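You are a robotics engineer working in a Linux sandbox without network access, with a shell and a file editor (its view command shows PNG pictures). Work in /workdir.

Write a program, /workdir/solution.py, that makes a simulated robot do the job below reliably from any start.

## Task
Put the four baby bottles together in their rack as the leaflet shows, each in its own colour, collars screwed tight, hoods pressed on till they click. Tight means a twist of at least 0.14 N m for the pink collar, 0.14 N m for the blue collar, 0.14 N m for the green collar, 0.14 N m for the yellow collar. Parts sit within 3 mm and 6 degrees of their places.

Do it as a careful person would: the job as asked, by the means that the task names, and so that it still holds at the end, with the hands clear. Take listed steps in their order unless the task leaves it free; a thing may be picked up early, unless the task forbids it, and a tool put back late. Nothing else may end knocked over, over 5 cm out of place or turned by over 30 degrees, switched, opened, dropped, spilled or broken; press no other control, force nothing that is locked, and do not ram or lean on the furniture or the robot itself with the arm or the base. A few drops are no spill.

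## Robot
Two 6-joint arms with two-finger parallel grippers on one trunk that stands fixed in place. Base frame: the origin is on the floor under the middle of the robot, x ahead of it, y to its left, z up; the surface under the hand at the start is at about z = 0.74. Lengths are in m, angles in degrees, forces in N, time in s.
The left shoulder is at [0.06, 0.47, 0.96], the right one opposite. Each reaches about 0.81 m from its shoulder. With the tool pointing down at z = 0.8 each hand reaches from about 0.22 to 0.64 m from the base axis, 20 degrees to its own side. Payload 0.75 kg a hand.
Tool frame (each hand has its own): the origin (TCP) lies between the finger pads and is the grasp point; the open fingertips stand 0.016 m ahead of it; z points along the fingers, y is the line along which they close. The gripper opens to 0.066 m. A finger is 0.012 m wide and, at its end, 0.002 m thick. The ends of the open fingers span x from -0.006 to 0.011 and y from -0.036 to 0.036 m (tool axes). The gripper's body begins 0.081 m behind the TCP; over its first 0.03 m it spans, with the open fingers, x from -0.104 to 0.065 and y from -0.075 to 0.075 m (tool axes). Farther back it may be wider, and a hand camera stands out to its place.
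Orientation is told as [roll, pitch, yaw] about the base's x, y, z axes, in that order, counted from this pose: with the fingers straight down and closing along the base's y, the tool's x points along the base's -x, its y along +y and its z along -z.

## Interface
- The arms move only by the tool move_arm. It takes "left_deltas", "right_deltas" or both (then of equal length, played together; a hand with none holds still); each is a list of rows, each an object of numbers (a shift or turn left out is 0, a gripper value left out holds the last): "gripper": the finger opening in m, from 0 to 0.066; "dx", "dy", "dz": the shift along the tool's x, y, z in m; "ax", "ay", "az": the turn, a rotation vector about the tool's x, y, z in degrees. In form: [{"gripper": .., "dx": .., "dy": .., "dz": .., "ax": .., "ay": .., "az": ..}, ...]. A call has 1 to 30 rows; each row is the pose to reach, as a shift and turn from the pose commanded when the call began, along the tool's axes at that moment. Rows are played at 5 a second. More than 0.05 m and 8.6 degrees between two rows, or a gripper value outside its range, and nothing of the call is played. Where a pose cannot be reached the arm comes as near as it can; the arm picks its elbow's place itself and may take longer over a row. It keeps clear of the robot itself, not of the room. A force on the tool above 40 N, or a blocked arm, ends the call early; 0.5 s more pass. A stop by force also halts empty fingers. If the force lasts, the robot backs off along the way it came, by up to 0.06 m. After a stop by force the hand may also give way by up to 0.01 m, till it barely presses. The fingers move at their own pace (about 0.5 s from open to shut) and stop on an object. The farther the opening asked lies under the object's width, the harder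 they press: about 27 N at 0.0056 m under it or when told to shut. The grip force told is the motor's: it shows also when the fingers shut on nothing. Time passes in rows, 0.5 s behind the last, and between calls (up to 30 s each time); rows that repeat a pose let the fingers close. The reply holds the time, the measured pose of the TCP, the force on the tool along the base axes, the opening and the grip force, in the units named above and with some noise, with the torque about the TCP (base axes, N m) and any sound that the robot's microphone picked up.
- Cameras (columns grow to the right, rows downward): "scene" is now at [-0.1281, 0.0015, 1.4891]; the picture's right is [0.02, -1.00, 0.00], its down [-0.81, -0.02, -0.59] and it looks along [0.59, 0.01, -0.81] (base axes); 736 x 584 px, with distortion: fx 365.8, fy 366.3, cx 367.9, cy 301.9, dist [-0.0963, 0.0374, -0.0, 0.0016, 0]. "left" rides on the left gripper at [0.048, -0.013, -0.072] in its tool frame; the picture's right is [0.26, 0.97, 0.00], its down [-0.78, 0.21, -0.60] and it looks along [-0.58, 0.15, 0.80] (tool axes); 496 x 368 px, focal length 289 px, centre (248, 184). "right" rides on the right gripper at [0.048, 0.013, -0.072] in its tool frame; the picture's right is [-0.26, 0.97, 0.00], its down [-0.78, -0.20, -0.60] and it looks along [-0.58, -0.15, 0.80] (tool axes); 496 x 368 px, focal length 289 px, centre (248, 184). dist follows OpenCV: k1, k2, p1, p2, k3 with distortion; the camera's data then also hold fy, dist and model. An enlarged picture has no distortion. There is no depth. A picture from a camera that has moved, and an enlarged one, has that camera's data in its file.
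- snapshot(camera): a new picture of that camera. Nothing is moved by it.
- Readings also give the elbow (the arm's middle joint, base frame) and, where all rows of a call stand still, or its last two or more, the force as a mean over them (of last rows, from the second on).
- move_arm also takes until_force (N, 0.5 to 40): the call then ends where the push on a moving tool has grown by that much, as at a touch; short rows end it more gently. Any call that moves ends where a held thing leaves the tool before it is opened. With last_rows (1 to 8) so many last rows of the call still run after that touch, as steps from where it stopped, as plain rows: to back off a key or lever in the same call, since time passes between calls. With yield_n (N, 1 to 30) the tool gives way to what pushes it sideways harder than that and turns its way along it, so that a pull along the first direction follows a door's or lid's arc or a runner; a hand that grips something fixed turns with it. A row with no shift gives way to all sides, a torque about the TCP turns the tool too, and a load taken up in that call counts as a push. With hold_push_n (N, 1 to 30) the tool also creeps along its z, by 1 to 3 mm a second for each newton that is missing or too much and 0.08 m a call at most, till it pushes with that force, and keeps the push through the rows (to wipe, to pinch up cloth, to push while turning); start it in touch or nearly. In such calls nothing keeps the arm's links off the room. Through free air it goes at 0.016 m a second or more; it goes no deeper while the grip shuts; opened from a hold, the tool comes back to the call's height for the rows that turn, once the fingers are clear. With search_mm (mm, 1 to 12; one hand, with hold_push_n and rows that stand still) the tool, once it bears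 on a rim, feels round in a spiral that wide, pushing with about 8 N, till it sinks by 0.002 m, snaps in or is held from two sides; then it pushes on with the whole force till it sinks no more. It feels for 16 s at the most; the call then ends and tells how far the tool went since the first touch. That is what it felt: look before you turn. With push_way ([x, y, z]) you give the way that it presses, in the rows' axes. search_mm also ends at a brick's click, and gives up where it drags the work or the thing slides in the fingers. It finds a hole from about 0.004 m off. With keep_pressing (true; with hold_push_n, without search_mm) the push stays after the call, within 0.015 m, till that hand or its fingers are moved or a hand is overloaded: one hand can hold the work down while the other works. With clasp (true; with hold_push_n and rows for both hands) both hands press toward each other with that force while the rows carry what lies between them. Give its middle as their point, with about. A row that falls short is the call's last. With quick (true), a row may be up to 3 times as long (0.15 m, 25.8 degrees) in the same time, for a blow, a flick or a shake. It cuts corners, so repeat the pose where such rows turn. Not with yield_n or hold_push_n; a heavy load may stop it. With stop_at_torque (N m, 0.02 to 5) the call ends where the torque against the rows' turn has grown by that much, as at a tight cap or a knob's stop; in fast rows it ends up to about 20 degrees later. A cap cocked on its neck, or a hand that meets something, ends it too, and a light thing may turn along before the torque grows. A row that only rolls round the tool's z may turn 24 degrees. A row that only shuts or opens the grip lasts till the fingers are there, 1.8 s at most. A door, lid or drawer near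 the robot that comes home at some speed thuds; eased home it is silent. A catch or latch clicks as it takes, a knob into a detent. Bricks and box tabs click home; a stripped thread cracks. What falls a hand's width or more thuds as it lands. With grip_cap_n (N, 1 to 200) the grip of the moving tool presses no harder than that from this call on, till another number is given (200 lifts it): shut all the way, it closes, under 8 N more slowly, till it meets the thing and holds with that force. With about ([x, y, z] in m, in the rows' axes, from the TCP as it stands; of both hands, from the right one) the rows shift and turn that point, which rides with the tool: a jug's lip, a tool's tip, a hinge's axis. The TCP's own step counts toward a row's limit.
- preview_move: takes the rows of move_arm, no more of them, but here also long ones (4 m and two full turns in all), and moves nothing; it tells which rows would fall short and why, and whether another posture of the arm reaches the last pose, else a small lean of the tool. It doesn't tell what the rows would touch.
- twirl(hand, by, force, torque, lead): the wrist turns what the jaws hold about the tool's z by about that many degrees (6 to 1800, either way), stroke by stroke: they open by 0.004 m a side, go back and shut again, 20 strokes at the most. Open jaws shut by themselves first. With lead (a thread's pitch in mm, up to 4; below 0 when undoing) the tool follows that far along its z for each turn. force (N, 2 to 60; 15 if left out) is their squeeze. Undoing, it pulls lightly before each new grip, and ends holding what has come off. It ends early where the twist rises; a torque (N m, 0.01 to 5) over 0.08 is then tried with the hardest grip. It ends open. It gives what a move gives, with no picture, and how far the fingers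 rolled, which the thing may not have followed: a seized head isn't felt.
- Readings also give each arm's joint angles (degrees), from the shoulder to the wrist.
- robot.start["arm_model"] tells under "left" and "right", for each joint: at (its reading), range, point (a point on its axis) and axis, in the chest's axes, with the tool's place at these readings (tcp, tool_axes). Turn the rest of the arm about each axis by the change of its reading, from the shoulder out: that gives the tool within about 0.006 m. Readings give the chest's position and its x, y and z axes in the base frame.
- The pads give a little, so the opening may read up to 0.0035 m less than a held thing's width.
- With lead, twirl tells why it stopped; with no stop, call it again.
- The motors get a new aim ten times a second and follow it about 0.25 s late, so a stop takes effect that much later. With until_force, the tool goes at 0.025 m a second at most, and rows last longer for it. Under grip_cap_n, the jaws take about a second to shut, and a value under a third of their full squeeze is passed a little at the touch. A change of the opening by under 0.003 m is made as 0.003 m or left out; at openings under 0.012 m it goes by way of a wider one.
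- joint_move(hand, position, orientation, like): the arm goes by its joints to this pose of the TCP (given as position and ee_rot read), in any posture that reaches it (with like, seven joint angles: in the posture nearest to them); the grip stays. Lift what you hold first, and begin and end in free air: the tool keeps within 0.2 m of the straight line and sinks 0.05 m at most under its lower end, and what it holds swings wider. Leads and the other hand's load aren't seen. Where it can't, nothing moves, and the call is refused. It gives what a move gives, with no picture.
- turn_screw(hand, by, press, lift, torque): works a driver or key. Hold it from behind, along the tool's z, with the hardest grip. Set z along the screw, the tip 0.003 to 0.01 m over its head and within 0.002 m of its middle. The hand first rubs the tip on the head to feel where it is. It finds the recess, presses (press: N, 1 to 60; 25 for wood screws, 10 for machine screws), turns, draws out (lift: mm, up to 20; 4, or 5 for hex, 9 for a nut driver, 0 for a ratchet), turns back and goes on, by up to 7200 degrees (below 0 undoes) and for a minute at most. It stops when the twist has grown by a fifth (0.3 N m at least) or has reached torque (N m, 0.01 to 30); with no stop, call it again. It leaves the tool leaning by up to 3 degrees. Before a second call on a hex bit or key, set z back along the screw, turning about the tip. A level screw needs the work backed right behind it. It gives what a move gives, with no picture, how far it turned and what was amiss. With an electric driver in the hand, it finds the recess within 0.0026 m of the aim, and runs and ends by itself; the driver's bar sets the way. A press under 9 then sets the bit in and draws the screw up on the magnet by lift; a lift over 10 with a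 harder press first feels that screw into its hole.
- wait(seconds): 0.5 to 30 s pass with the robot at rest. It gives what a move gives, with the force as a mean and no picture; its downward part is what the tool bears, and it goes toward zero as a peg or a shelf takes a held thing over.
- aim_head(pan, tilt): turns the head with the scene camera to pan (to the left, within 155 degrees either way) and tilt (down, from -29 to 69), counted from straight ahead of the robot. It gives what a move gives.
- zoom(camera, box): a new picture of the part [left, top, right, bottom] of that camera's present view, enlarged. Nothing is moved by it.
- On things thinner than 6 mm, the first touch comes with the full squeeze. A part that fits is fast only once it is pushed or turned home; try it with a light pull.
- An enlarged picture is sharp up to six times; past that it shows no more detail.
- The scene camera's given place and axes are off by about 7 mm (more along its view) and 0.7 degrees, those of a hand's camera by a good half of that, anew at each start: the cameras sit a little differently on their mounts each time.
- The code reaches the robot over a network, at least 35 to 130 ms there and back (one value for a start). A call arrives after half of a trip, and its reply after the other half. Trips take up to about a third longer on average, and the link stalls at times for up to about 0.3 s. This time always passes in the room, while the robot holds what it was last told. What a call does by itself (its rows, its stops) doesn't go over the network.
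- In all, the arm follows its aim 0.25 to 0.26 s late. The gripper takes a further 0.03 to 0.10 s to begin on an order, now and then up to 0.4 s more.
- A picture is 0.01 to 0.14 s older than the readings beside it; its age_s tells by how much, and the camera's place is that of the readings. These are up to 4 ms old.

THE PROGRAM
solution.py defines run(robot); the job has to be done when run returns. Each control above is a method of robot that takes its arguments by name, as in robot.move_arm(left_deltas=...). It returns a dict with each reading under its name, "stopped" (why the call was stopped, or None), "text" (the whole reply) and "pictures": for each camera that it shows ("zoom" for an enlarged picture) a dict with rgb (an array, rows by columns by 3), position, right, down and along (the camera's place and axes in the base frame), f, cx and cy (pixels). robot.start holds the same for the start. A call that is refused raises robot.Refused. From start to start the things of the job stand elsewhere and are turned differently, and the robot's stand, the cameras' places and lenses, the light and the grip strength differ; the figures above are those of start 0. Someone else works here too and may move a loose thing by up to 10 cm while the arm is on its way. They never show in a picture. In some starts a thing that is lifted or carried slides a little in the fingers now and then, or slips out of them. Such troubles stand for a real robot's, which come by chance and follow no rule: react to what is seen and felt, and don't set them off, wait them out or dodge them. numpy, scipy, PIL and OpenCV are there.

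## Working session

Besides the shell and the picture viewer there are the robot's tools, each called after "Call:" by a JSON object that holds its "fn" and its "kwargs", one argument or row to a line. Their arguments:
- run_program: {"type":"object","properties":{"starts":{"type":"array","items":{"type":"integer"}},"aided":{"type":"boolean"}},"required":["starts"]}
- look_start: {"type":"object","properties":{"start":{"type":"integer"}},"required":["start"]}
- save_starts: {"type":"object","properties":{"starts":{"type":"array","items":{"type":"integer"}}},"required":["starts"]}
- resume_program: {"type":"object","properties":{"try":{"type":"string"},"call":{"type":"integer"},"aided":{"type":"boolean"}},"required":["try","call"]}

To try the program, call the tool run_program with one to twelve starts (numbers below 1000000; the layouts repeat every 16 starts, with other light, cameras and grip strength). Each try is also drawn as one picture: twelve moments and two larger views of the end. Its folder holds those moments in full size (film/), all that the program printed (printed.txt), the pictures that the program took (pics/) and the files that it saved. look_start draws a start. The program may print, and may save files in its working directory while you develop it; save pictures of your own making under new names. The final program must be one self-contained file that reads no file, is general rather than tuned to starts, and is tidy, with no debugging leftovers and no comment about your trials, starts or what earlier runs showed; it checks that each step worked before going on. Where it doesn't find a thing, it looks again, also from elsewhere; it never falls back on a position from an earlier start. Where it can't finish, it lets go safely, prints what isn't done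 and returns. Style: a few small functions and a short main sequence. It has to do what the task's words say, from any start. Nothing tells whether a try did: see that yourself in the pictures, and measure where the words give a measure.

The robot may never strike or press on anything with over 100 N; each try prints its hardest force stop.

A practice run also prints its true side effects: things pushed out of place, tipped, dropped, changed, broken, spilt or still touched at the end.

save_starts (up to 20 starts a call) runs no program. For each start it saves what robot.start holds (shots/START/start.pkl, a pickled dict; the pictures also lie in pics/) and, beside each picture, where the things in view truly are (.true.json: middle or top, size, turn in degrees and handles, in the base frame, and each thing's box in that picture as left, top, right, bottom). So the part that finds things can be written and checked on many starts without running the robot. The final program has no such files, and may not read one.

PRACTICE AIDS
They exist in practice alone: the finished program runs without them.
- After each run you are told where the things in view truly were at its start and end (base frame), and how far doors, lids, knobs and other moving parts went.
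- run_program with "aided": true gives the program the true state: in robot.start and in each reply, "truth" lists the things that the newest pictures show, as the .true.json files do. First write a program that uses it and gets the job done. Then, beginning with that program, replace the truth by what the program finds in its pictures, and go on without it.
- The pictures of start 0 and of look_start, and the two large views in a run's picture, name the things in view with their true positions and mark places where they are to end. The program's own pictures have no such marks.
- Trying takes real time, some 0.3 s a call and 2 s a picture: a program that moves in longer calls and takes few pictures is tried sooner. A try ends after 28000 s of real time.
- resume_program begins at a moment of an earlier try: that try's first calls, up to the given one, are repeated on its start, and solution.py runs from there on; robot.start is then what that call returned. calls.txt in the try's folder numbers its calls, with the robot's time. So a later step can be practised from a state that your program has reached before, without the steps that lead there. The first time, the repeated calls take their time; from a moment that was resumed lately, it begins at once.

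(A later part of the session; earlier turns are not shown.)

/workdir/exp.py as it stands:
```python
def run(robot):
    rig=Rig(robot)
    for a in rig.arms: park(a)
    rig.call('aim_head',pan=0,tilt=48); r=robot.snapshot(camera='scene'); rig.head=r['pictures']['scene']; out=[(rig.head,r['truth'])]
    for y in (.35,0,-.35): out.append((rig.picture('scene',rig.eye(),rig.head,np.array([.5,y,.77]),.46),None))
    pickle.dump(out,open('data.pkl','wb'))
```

```bash
cd /workdir && cat build.sh && wc -l src/*.py && cat src/a_geom.py src/b_shapes.py
```

```text
#!/bin/bash
# build.sh exp.py : src modules + experiment ; build.sh : final
cat src/[a-y]_*.py ${1:-src/z_main.py} > solution.py; python3 -m py_compile solution.py
  139 src/a_geom.py
   13 src/b_shapes.py
  204 src/c_vision.py
  239 src/d_arm.py
   99 src/e_survey.py
   87 src/f_plan.py
  135 src/g_bench.py
  279 src/h_handle.py
 1195 total
"""Puts four baby bottles together in their rack: bottles, vent tubes, teats, collars, hoods."""
import itertools
from collections import namedtuple

import cv2
import numpy as np
from scipy.optimize import least_squares
from scipy.spatial import ConvexHull, cKDTree
from scipy.spatial.transform import Rotation

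TABLE = 0.74
UP = np.array([0., 0., 1.])
DOWNWARD = np.diag([-1., 1., -1.])
COLOURS = ('pink', 'blue', 'green', 'yellow')


# ---------------------------------------------------------------- geometry

def turn(vector):
    return Rotation.from_rotvec(vector, degrees=True).as_matrix()


def turn_of(matrix):
    return Rotation.from_matrix(matrix).as_rotvec(degrees=True)


def unit(v):
    return v / np.linalg.norm(v, axis=-1, keepdims=True)


def norm(v):
    return float(np.linalg.norm(v))


def heading(v):
    return float(np.degrees(np.arctan2(v[1], v[0])))


def wrap(angle):
    return (angle + 180) % 360 - 180


def swing(a, b):
    """The shortest turn that takes direction a to direction b."""
    c = np.cross(a, b)
    return turn(c / max(norm(c), 1e-12) * np.degrees(np.arctan2(norm(c), a @ b)))


class Pose:
    def __init__(self, p, R=np.eye(3)):
        self.p, self.R = np.array(p, float), R

    def __matmul__(self, other):
        return Pose(self.out(other.p), self.R @ other.R)

    def inv(self):
        return Pose(-self.p @ self.R, self.R.T)

    def out(self, points):
        return points @ self.R.T + self.p

    def into(self, points):
        return (points - self.p) @ self.R

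    def shifted(self, by):
        return Pose(self.p + by, self.R)

    def turned(self, Q, about):
        return Pose(about + Q @ (self.p - about), Q @ self.R)

    @property
    def axis(self):
        return self.R[:, 2]

    @property
    def lean(self):
        return float(np.degrees(np.arccos(np.clip(self.R[2, 2], -1, 1))))


class Shape:
    """A solid of revolution, given by its profile (r, z) in mm, anticlockwise."""
    CELL = 0.0002

    def __init__(self, profile):
        self.points = p = np.array(profile, float) / 1000
        self.steps = np.roll(p, -1, 0) - p
        self.normals = unit(self.steps[:, ::-1] * [1, -1])
        self.radius, self.height = p.max(0)
        self.middle = UP * self.height / 2
        self.bound = np.hypot(p[:, 0], p[:, 1] - self.height / 2).max()
        self.skin = np.vstack([np.linspace(a, a + step, int(abs(step[1]) / 0.012) + 1, endpoint=False)
                               for a, step in zip(p, self.steps) if a[0] > 0])
        cells = p / self.CELL + [-0.5, 1.5]
        self.mask = np.zeros(cells.max(0)[::-1].astype(int) + 4, np.uint8)
        cv2.fillPoly(self.mask, [np.round(cells * 16).astype(np.int32)], 1, shift=4)

    def rests(self):
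        """The ways it can lie on a flat top, upright first: the lean of its axis and the height of its middle."""
        hull = ConvexHull(np.vstack([self.points, self.points * [-1, 1]]) - [0, self.height / 2])
        lengths = np.linalg.norm(np.diff(hull.points[hull.simplices], axis=1)[:, 0], axis=1)
        return [(0., self.height / 2)] + [(np.degrees(np.arccos(-nz)), -depth) for (nr, nz, depth), length
                                          in zip(hull.equations, lengths) if nr > -0.01 and nz > -0.9 and length > 0.013]

    def inside(self, q):
        i = np.clip((q[..., 2] / self.CELL + 2).astype(int), 0, self.mask.shape[0] - 1)
        j = np.minimum((np.hypot(q[..., 0], q[..., 1]) / self.CELL).astype(int), self.mask.shape[1] - 1)
        return self.mask[i, j] > 0

    def hits(self, eye, points):
        """How far from the eye the rays through the points first meet the solid (inf if never)."""
        rays = unit(points - eye)
        nearest = rays @ (self.middle - eye)
        near = np.linalg.norm(eye + rays * nearest[:, None] - self.middle, axis=1) < self.bound
        t = nearest[near, None] + np.arange(-self.bound, self.bound, 0.0008)
        far = np.full(len(points), np.inf)
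        far[near] = np.where(self.inside(eye + rays[near, None] * t[..., None]), t, np.inf).min(1, initial=np.inf)
        return far

    def contour(self, eye, gap):
        """Points where the line of sight grazes the surface, with their outward normals."""
        rho, found = np.hypot(*eye[:2]) + 1e-9, []
        for i, ((r, z), n, step) in enumerate(zip(self.points, self.normals, self.steps)):
            m = self.normals[i - 1]
            if r > 0 and m[0] * n[1] > m[1] * n[0]:
                a = np.linspace(-np.pi, np.pi, int(2 * np.pi * r / gap) + 2, endpoint=False)
                g, h = (v[0] * (rho * np.cos(a) - r) + v[1] * (eye[2] - z) for v in (m, n))
                k = g * h < 0
                blend = unit(abs(h[k, None]) * m + abs(g[k, None]) * n)
                found.append(np.c_[np.tile([r, z], (k.sum(), 1)), a[k], blend])
            side = n[0] * r - n[1] * (eye[2] - z)
            if abs(side) < abs(n[0]) * rho and r + step[0] / 2 > 0:
                count, a = int(norm(step) / gap) + 1, np.arccos(side / (n[0] * rho))
                line = self.points[i] + np.outer((np.arange(count) + 0.5) / count, step)
                found += [np.c_[line, np.tile([b, *n], (count, 1))] for b in (a, -a)]
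        r, z, a, nr, nz = np.vstack(found).T
        c, s = np.cos(a + np.arctan2(eye[1], eye[0])), np.sin(a + np.arctan2(eye[1], eye[0]))
        return np.c_[r * c, r * s, z], np.c_[nr * c, nr * s, nz]


SHAPES = dict(
    holder=Shape([(0, 0), (7.5, 0), (7.5, 50), (0, 50)]),
    ring=Shape([(26.6, 0), (31.4, 0), (31.4, 19.5), (27.9, 19.5), (26.6, 17.6)]),
    bottle=Shape([(0, 0), (24, 0), (25.5, 3), (25.5, 56), (26, 56), (26, 70), (23.8, 75), (18.8, 82.8), (18.8, 98), (0, 98)]),
    vent=Shape([(0, 0), (2.8, 0), (3.8, 1.5), (3.8, 38), (12.8, 38), (15.8, 40.4), (15.8, 42.7), (18.5, 42.7), (18.5, 45),
                (7.2, 45), (7.2, 54.5), (5.8, 56), (0, 56)]),
    teat=Shape([(0, 0), (18.3, 0), (18.3, 2.6), (14.8, 2.6), (14.8, 12.3), (11.5, 17), (6, 24.5), (5.1, 31.5), (6, 38),
                (4.2, 41), (2.5, 42), (0, 42)]),
    collar=Shape([(20, 0), (26.4, 0), (26.4, 13.5), (22.6, 13.5), (22.6, 19), (15.8, 19), (15.8, 16.3), (20, 16.3)]),
    hood=Shape([(0, 0), (26.4, 0), (24.2, 41), (22.6, 46), (19.6, 49), (16, 50), (0, 50)]))
VENT_STEM = 0.036
```

```bash
cd /workdir && cat src/c_vision.py src/d_arm.py
```

```text
class Part:
    def __init__(self, kind, colour, pose):
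        self.kind, self.colour, self.pose, self.shape = kind, colour, pose, SHAPES[kind]

    def __str__(self):
        return self.kind if self.kind == self.colour else f'{self.colour} {self.kind}'

    def at(self, pose):
        return Part(self.kind, self.colour, pose)

    def shifted(self, by):
        return self.at(self.pose.shifted(by))

    @property
    def middle(self):
        return self.pose.out(self.shape.middle)

    @property
    def bulk(self):
        """The middle of what shows most of it."""
        return self.pose.out(UP * 0.044) if self.kind == 'vent' else self.middle

    @property
    def in_holder(self):
        return self.kind == 'vent' and self.pose.lean < 20 and 0.009 < self.pose.p[2] - TABLE < 0.025

    def columns(self):
        """Upright cylinders that enclose the part: x, y, radius, top."""
        r, z = self.shape.skin.T
        centres = self.pose.out(np.outer(z, UP))
        return np.c_[centres[:, :2], r, centres[:, 2] + r * norm(self.pose.axis[:2])]

    def hits(self, eye, points):
        return self.shape.hits(self.pose.into(eye), self.pose.into(points))

    def outline(self, eye, others=(), gap=0.002):
        """The stretch of the part's outline that shows against another colour, with its normals."""
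        points, normals = self.shape.contour(self.pose.into(eye), gap)
        shown = (points[:, 2] > VENT_STEM) | (not self.in_holder)
        points, normals = self.pose.out(points[shown]), normals[shown] @ self.pose.R.T
        beside, far = points + normals * 0.0006, np.linalg.norm(points - eye, axis=1)
        free = np.isinf(self.hits(eye, beside))
        for other in others:
            if norm(np.cross(unit(self.middle - eye), other.middle - eye)) < 2 * self.shape.bound + other.shape.bound:
                free &= other.hits(eye, beside) > (1e3 if alike(other.colour, self.colour) else far)
        return points[free], normals[free]


# ---------------------------------------------------------------- pictures

TINTS = dict(pink=(5, 15, 0.3), blue=(-118, 10, 0.33), green=(147, 20, 0.3), yellow=(82, 5, 0.42),
             vent=(-67, 10, 0.3), teat=(68, 5, 0.42))  # hue, its leeway, full strength
TINT_AXES = np.array([[1, 1], [-1, 1], [0, -2]]) / np.sqrt([2, 6])


def tint(rgb):
    """A colour without its brightness, as a point in a plane with grey at the origin."""
    return np.log(rgb + np.float32(12)) @ TINT_AXES.astype(np.float32)


def likeness(rgb, colour):
    """How much each pixel has this part colour: 1 for the colour, 0 for grey, less for other colours."""
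    (hue, leeway, full), (u, v) = TINTS[colour], np.moveaxis(tint(rgb), -1, 0)
    off = np.radians(np.maximum(abs(wrap(np.degrees(np.arctan2(v, u)) - hue)) - leeway, 0))
    like = np.minimum(np.hypot(u, v) / full, 1) * (np.cos(off) - 1.5 * np.sin(off))
    return np.maximum(like, -0.3) * np.clip(rgb.max(-1) / 20 - 1.5, 0, 1)


def alike(colour, other):
    return colour in TINTS and other in TINTS and abs(TINTS[colour][0] - TINTS[other][0]) < 20


def is_gripper(rgb):
    return (rgb.max(-1) < 70) & (np.linalg.norm(tint(rgb), axis=-1) < 0.18)


def told_pose(picture):
    u, _, v = np.linalg.svd(np.array([picture['right'], picture['down'], picture['along']]).T)
    return Pose(picture['position'], u @ v)


class View:
    """A picture with the pose of its camera."""

    def __init__(self, picture, pose):
        self.rgb, self.pose = picture['rgb'].astype(np.float32), pose
        self.f, self.centre = picture['f'], np.array([picture['cx'], picture['cy']]) - 0.5
        self.size, self.maps = np.array(self.rgb.shape[1::-1]), {}
        self.smooth = cv2.GaussianBlur(self.rgb, (0, 0), 0.8)
        self.clear = np.pad(~is_gripper(self.smooth)[2:-2, 2:-2], 2).astype(np.float32)

    def pixel(self, points):
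        q = self.pose.into(points)
        return q[..., :2] / np.maximum(q[..., 2:], 1e-3) * self.f + self.centre

    def on_level(self, pixels, z):
        rays = np.c_[(pixels - self.centre) / self.f, np.ones(len(pixels))] @ self.pose.R.T
        return self.pose.p + rays * (z - self.pose.p[2]) / np.minimum(rays[:, 2:], -1e-3)

    def shows(self, pixels, margin=3):
        return ((pixels > margin) & (pixels < self.size - margin - 1)).all(-1)

    def sees(self, pixels):
        """Which pixels are in the picture and not on a gripper."""
        return sample(self.clear, pixels) > 0.5

    def scale(self, point):
        """Pixels per metre at this point."""
        return self.f / max(self.pose.into(point)[2], 0.02)

    def like(self, colour):
        if colour not in self.maps:
            self.maps[colour] = likeness(self.smooth, colour)
        return self.maps[colour]

    def edges(self, colour, points, normals, reach):
        """Seeks a colour's border across an outline. Gives the outline points with the borders found."""
        pixels = self.pixel(points)
        across = unit(self.pixel(points + normals * 1e-4) - pixels + 1e-9)
        t = np.arange(-reach - 4, reach + 4.1, 0.5)
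        lines = pixels[:, None] + across[:, None] * t[:, None]
        rgb = np.mean([sample(self.rgb, lines + k * across[:, None, ::-1] * [-1, 1]) for k in (-1, 0, 1)], 0)
        like = likeness(rgb, colour)
        contrast = np.linalg.norm(rgb[:, 10:-6] - rgb[:, 6:-10], axis=2)
        drop = (like[:, :-16] + like[:, 3:-13] - like[:, 16:] - like[:, 13:-3]) / 2
        drop *= ~is_gripper(rgb[:, 16:]) & ~is_gripper(rgb[:, :-16])
        rows, last = np.arange(len(points)), contrast.shape[1] - 2
        j = np.clip((drop * contrast).argmax(1), 1, last)
        for _ in range(2):
            j = np.clip(j + np.argmax([contrast[rows, j + k] for k in (-1, 0, 1)], 0) - 1, 1, last)
        a, b, c = (contrast[rows, j + k] for k in (-1, 0, 1))
        offset = t[8:-8][j] + 0.5 * np.clip((a - c) / (2 * (a - 2 * b + c) - 1e-4), -1, 1)
        found = pixels + across * offset[:, None]
        good = (drop[rows, j] > 0.2) & (b > 8) & self.shows(found)
        return points[good], found[good], across[good]


def sample(image, pixels):
    grid = np.clip(pixels, -1e4, 1e4).astype(np.float32)
    return cv2.remap(image, grid[..., 0], grid[..., 1], cv2.INTER_LINEAR, borderMode=cv2.BORDER_REPLICATE)


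def match(view, part, shifts, others=()):
    """From 0 to 1, for each shift of the part: its colour lies inside of its outline and not outside."""
    points, normals = part.outline(view.pose.p, others, gap=0.004)
    if len(points) < 6:
        return np.zeros(len(shifts))
    margin = max(0.002, 2 / view.scale(part.middle))
    inner, outer = (view.pixel(points + side * normals + shifts[:, None]) for side in (-margin, margin))
    seen = view.sees(inner) & view.sees(outer)
    inner, outer = sample(view.like(part.colour), inner), sample(view.like(part.colour), outer)
    gain = np.clip((inner - outer) / 0.4, -0.5, 1) * np.clip(inner / 0.4 + 0.3, 0, 1)
    return (gain * seen).sum(1) / np.maximum(seen.sum(1), 0.7 * len(points))


def seek(view, parts, radius, others=(), plane=np.eye(3)[:2]):
    """The shift of the parts within a radius, level or in a plane, that matches best, and how well."""
    shift = np.zeros(3)
    for span, count in ((radius, min(int(radius / 0.002) + 1, 24)), (0.003, 3)):
        steps = np.linspace(-span, span, 2 * count + 1)
        shifts = np.array(list(itertools.product(steps, steps))) @ plane
        scores = np.mean([match(view, part.shifted(shift), shifts,
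                                [*others, *(p.shifted(shift) for p in parts if p is not part)]) for part in parts], 0)
        shift = shift + shifts[scores.argmax()]
    return shift, scores.max()


def fit(views, part, spread, others=(), reaches=(4, 2.5, 1.5, 1.5), prior=None):
    """Fits the part's outline to the pictures. Spread: how far off its pose may be, as x, y, z in mm and
    leans in degrees. Gives the part, the share of its outline that fits, and the information matrix."""
    prior = prior or part
    weight, x = 1 / np.square(spread, dtype=float), np.zeros(5)
    x[:3], x[3:] = (part.middle - prior.middle) * 1000, (turn_of(part.pose.R @ prior.pose.R.T) @ prior.pose.R)[:2]

    def posed(y):
        return prior.pose.turned(turn(prior.pose.R[:, :2] @ y[3:]), prior.middle).shifted(y[:3] / 1000)

    for reach in reaches:
        found, expected = [], 0
        for view in views:
            points, normals = part.outline(view.pose.p, others, gap=0.0015)
            if len(points):
                mm = view.scale(part.middle) / 1000
                pixels = view.pixel(points + normals * 0.001)
                expected += view.sees(pixels[None]).sum()
                points, pixels, across = view.edges(part.colour, points, normals, max(2, round(reach * mm)))
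                found.append((view, part.pose.into(points), pixels, across / max(mm, 1.5) / 0.3))
        if sum(len(f[1]) for f in found) < 12:
            return part, 0., np.diag(weight)

        def misses(y):
            pose = posed(y)
            return np.concatenate([((v.pixel(pose.out(q)) - e) * n).sum(1) for v, q, e, n in found])

        for _ in range(4):
            r = misses(x)
            J = np.array([misses(x + 0.01 * e) - r for e in np.eye(5)]).T / 0.01
            w = 0.25 / (1 + (r / reach) ** 2)
            information = (J.T * w) @ J + np.diag(weight)
            x = x - np.linalg.solve(information, (J.T * w) @ r + weight * x)
        part = part.at(posed(x))
    return part, min(1., (abs(misses(x)) < 2.5).sum() / max(expected, 30)), information


# ---------------------------------------------------------------- the arms

class Trouble(Exception):
    """A step did not work."""


JOINTS = [0, 1, 3, 4, 5, 6]
OPEN = 0.066
WRIST = np.array([0, 0, -0.2])
REACH = 0.598


class Arm:
    """One arm. Poses are those of the real tool: the readings put right by the arm's calibration."""
    SPREAD = np.array([2, 2, 2, 3, 3, 2, 0.05, 0.05, 3, 3, 3, 0.3, 0.3, 0.3])
    STIFFNESS = np.array([4, 4, 4, 2, 2, 2])

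    def __init__(self, rig, side):
        self.rig, self.side = rig, side
        start = rig.robot.start
        model, chest = start['arm_model'][side], np.array(start['chest position'])
        self.axes, self.pivots = unit(np.array(model['axis'])[JOINTS]), np.array(model['point'])[JOINTS] + chest
        self.zero, self.limits = np.array(model['at'])[JOINTS], np.array(model['range'])[JOINTS] + [4, -4]
        self.tool = Pose(model['tcp'] + chest, Rotation.from_matrix(np.array(model['tool_axes']).T).as_matrix())
        self.mount = self.tool.inv() @ told_pose(start['pictures'][side])
        self.shoulder = self.pivots[1]
        self.errors = np.zeros(14)
        self.q, self.aim, self.strain = self.zero.copy(), self.zero.copy(), np.zeros(6)
        self.held, self.held_width, self.parked = None, 0., False

    def chain(self, q):
        """The tool's pose at these joint angles, and its Jacobian (mm and degrees per degree)."""
        R, t, axes, pivots = np.eye(3), np.zeros(3), [], []
        for axis, pivot, Q in zip(self.axes, self.pivots, turn(self.axes * (q - self.zero)[:, None])):
            axes.append(R @ axis)
            pivots.append(R @ pivot + t)
            R, t = R @ Q, t + R @ (pivot - Q @ pivot)
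        pose = Pose(t, R) @ self.tool
        return pose, np.c_[np.radians(np.cross(axes, pose.p - pivots)) * 1000, axes].T

    def real(self, q, errors=None):
        """As chain, with the joints' offsets and their sag."""
        errors = self.errors if errors is None else errors
        bent = q + errors[:6]
        bent[1:3] += errors[6:8] * (self.chain(q)[1][2, 1:3] + [8, 5])
        return self.chain(bent)

    def eye(self, errors=None):
        """The hand camera's pose on the tool."""
        errors = self.errors if errors is None else errors
        return Pose(self.mount.p + errors[8:11] / 1000, turn(errors[11:]) @ self.mount.R)

    def solve(self, goal, q, model=None):
        """Joint angles near q for the goal, and by how many mm or degrees they miss it."""
        for _ in range(25):
            pose, J = (model or self.real)(q)
            miss = np.r_[(goal.p - pose.p) * 1000, turn_of(goal.R @ pose.R.T)]
            if abs(miss).max() < 0.01:
                break
            step = np.linalg.solve(J.T @ J + 1e-4 * np.eye(6), J.T @ miss)
            q = q + step * min(1, 15 / abs(step).max())
        return q, abs(miss).max()

    def posture(self, goal):
        """Joint angles for the goal with the elbow up and the wrist bent; None if there are none."""
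        q = np.array([self.zero[0], 25, 70, 0, 70, 0.])
        q[0] += self.axes[0, 2] * wrap(heading(goal.out(WRIST) - self.shoulder) - heading(self.chain(q)[0].p - self.shoulder))
        pose, J = self.chain(q)
        q[5] = heading(swing(goal.axis, pose.axis) @ goal.R[:, 0] @ pose.R) * (J[3:, 5] @ pose.axis)
        q, miss = self.solve(goal, q)
        q[5] = wrap(q[5])
        fits = miss < 1 and q[4] > 10 and abs(q[3]) < 125 and (q == np.clip(q, *self.limits.T)).all()
        return q if fits else None

    def stretch(self, pose):
        return norm(pose.out(WRIST) - self.shoulder)

    def within_reach(self, pose):
        """The pose, drawn toward the shoulder as far as it takes to reach it."""
        way = pose.out(WRIST) - self.shoulder
        spare = np.sqrt(max(REACH ** 2 - way[2] ** 2, 0)) - norm(way[:2])
        return pose.shifted(unit(way * [1, 1, 0]) * min(spare, 0))

    def angles(self, told, q):
        """Joint angles that fit a told pose of the tool better than the rounded readings q do."""
        pose, J = self.chain(q)
        miss, w = np.r_[(told.p - pose.p) * 1000, turn_of(told.R @ pose.R.T)], np.array([1, 1, 1, 2, 2, 2])
        return q + np.linalg.solve((J.T * w ** 2) @ J + np.eye(6), J.T @ (miss * w ** 2))

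    def read(self, reply):
        R = Rotation.from_euler('xyz', reply[self.side + '_ee_rot'], degrees=True).as_matrix() @ DOWNWARD
        self.q = self.angles(Pose(reply[self.side + '_position'], R), np.array(reply[self.side + '_joint angles'])[JOINTS])
        self.width, self.force = reply[self.side + '_grip_width'], np.array(reply[self.side + '_force'])
        self.twist = R[:, 2] @ reply[self.side + '_torque']

    @property
    def pose(self):
        return self.real(self.q)[0]

    @property
    def load(self):
        """The held part where it is now."""
        return self.held.at(self.pose @ self.held.pose)

    def facing(self, point, tilt=0., yaw=0., roll=0.):
        """A pose at the point, the fingers leaning away from the shoulder by tilt."""
        R = turn(UP * (heading(point - self.shoulder) + yaw)) @ turn([0, -tilt, 0]) @ turn(UP * roll) @ DOWNWARD
        return Pose(point, R)

    def play(self, q):
        """How far each joint's aim has to lie off it to move it backward and forward against friction and weight."""
        lever = -self.chain(q)[1][2, 1]
        return (np.array([-0.16, -1.15 - 0.165 * lever, -0.9, -0.15, -0.18, -0.18]),
                np.array([0.19, 0.35 - 0.062 * lever, 0.05, 0.15, 0.2, 0.18]))

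    def line(self, goals, step):
        """Joint angles along straight lines through the goals."""
        path = [self.q]
        for goal in goals:
            first = path[-1]
            start = self.real(first)[0]
            last = self.posture(goal) if norm(turn_of(goal.R @ start.R.T)) > 20 else None
            last, miss = self.solve(goal, first if last is None else last)
            if miss > 3:
                raise Trouble('a pose is out of reach')
            count = int(max(norm(goal.p - start.p) / step, abs(last - first).max() / 7, norm(turn_of(goal.R @ start.R.T)) / 7)) + 1
            for share in np.arange(1, count + 1) / count:
                q = first + share * (last - first)
                path.append(self.solve(self.within_reach(Pose(start.p + share * (goal.p - start.p), self.real(q)[0].R)), q)[0])

    def follow(self, path, push=0., grip=None, rest=0, **options):
        """Plays a path of joint angles. Each aim leads its joint by the joint's play and by what it takes
        to push downward with this force."""
        aims, reached, way = [], path[0] + self.strain, np.zeros(6)
        loaded = self.strain.any() or push
        for q in path[1:]:
            self.strain = -push * np.degrees(self.chain(q)[1][2]) / 1000 / self.STIFFNESS
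            moves = abs(q + self.strain - reached) > [0.03, 0.03, 0.04, 0.1, 0.1, 0.3]
            way, reached = np.where(moves, np.sign(q + self.strain - reached), way), np.where(moves, q + self.strain, reached)
            back, forth = self.play(q)
            lead = (back + forth) / 2 + way * (forth - back) / 2
            aims.append(reached + lead)
        reply = self.play_aims(aims + aims[-1:] * rest, grip, **options)
        if hasattr(self.rig, 'log'): self.rig.log.append(dict(side=self.side, q0=path[0], goal=reached, way=way, lead=lead, aim=self.aim.copy(), q=self.q.copy(), J=self.chain(self.q)[1], n=len(aims), stopped=reply['stopped'], loaded=loaded))
        if reply['stopped']:
            self.strain = np.zeros(6)
        elif not loaded:
            slack = self.aim - self.q
            self.aim += np.where(way, 0.5 * (lead - slack), np.clip(slack, back - 0.1, forth + 0.1) - slack)
        if self.held and self.width < 0.5 * self.held_width:
            part, self.held = self.held, None
            raise Trouble(f'the {part} slipped out')
        return reply

    def play_aims(self, aims, grip, **options):
        dense = [self.aim]
        for aim in aims:
            a, b = self.chain(dense[-1])[0], self.chain(aim)[0]
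            count = int(max(norm(b.p - a.p) / 0.047, norm(turn_of(b.R @ a.R.T)) / 8.2)) + 1
            dense += list(np.linspace(dense[-1], aim, count + 1)[1:])
        for first in range(1, len(dense), 30):
            rows, origin = [], self.chain(self.aim)[0].inv()
            for aim in dense[first:first + 30]:
                step = origin @ self.chain(aim)[0]
                rows.append(dict(zip(('dx', 'dy', 'dz', 'ax', 'ay', 'az'), map(float, np.r_[step.p, turn_of(step.R)]))))
            if grip is not None:
                rows = [dict(row, gripper=float(grip)) for row in rows]
            reply = self.rig.call('move_arm', **{self.side + '_deltas': rows}, **options)
            self.aim = self.q.copy() if reply['stopped'] else aim.copy()
            if reply['stopped']:
                break
        return reply

    def move(self, *goals, step=0.035, **options):
        return self.follow(self.line(goals, step), **options)

    def settle(self, goal, within=0.001, tries=5, point=np.zeros(3)):
        """Corrects until a point on the tool is this near to where the goal has it."""
        for _ in range(tries):
            if norm(self.pose.out(point) - goal.out(point)) < within:
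                break
            self.move(goal)

    def grip(self, width, **options):
        return self.rig.call('move_arm', **{self.side + '_deltas': [{'gripper': float(width)}]}, **options)

    def look(self, point=None, size=None):
        """A picture by the hand camera; of this size in m around the point, if one is given."""
        picture = self.rig.picture(self.side, self.pose @ self.eye(), self.rig.robot.start['pictures'][self.side], point, size)
        self.q = self.angles(told_pose(picture) @ self.mount.inv(), self.q)
        view = View(picture, self.pose @ self.eye())
        view.q, view.arm = self.q, self
        return view


class Rig:
    def __init__(self, robot):
        self.robot = robot
        self.left, self.right = self.arms = Arm(self, 'left'), Arm(self, 'right')
        self.head = robot.start['pictures']['scene']
        self.errors, self.clicks = np.zeros(6), 0
        self.note(robot.start)

    def note(self, reply):
        self.last = reply
        self.clicks += any(line.startswith('heard') and ('snap' in line or 'click' in line) for line in reply['text'].split('\n'))
        for arm in self.arms:
            arm.read(reply)
        return reply

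    def call(self, control, **arguments):
        return self.note(getattr(self.robot, control)(**arguments))

    def other(self, arm):
        return self.right if arm is self.left else self.left

    def eye(self, errors=None):
        errors = self.errors if errors is None else errors
        return told_pose(self.head) @ Pose(errors[:3] / 1000, turn(errors[3:]))

    def picture(self, camera, pose, lens, point, size):
        if point is None:
            return self.robot.snapshot(camera=camera)['pictures'][camera]
        q, whole = pose.into(point), np.array(lens['rgb'].shape[1::-1])
        flat = q[:2] / q[2]
        flat *= 1 + np.polyval([*lens.get('dist', [0, 0])[1::-1], 0], flat @ flat)
        half = whole / 2 * np.clip(size / q[2] * lens['f'] / whole[1], 1 / 6, 1)
        centre = np.clip(flat * lens['f'] + [lens['cx'], lens['cy']], half, whole - half)
        box = [int(round(v)) for v in (*(centre - half), *(centre + half))]
        return self.robot.zoom(camera=camera, box=box)['pictures']['zoom']

    def look(self, point, size):
        """A picture by the head's camera, of this size in m around the point."""
        view = View(self.picture('scene', self.eye(), self.head, point, size), self.eye())
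        view.arm = None
        return view
```

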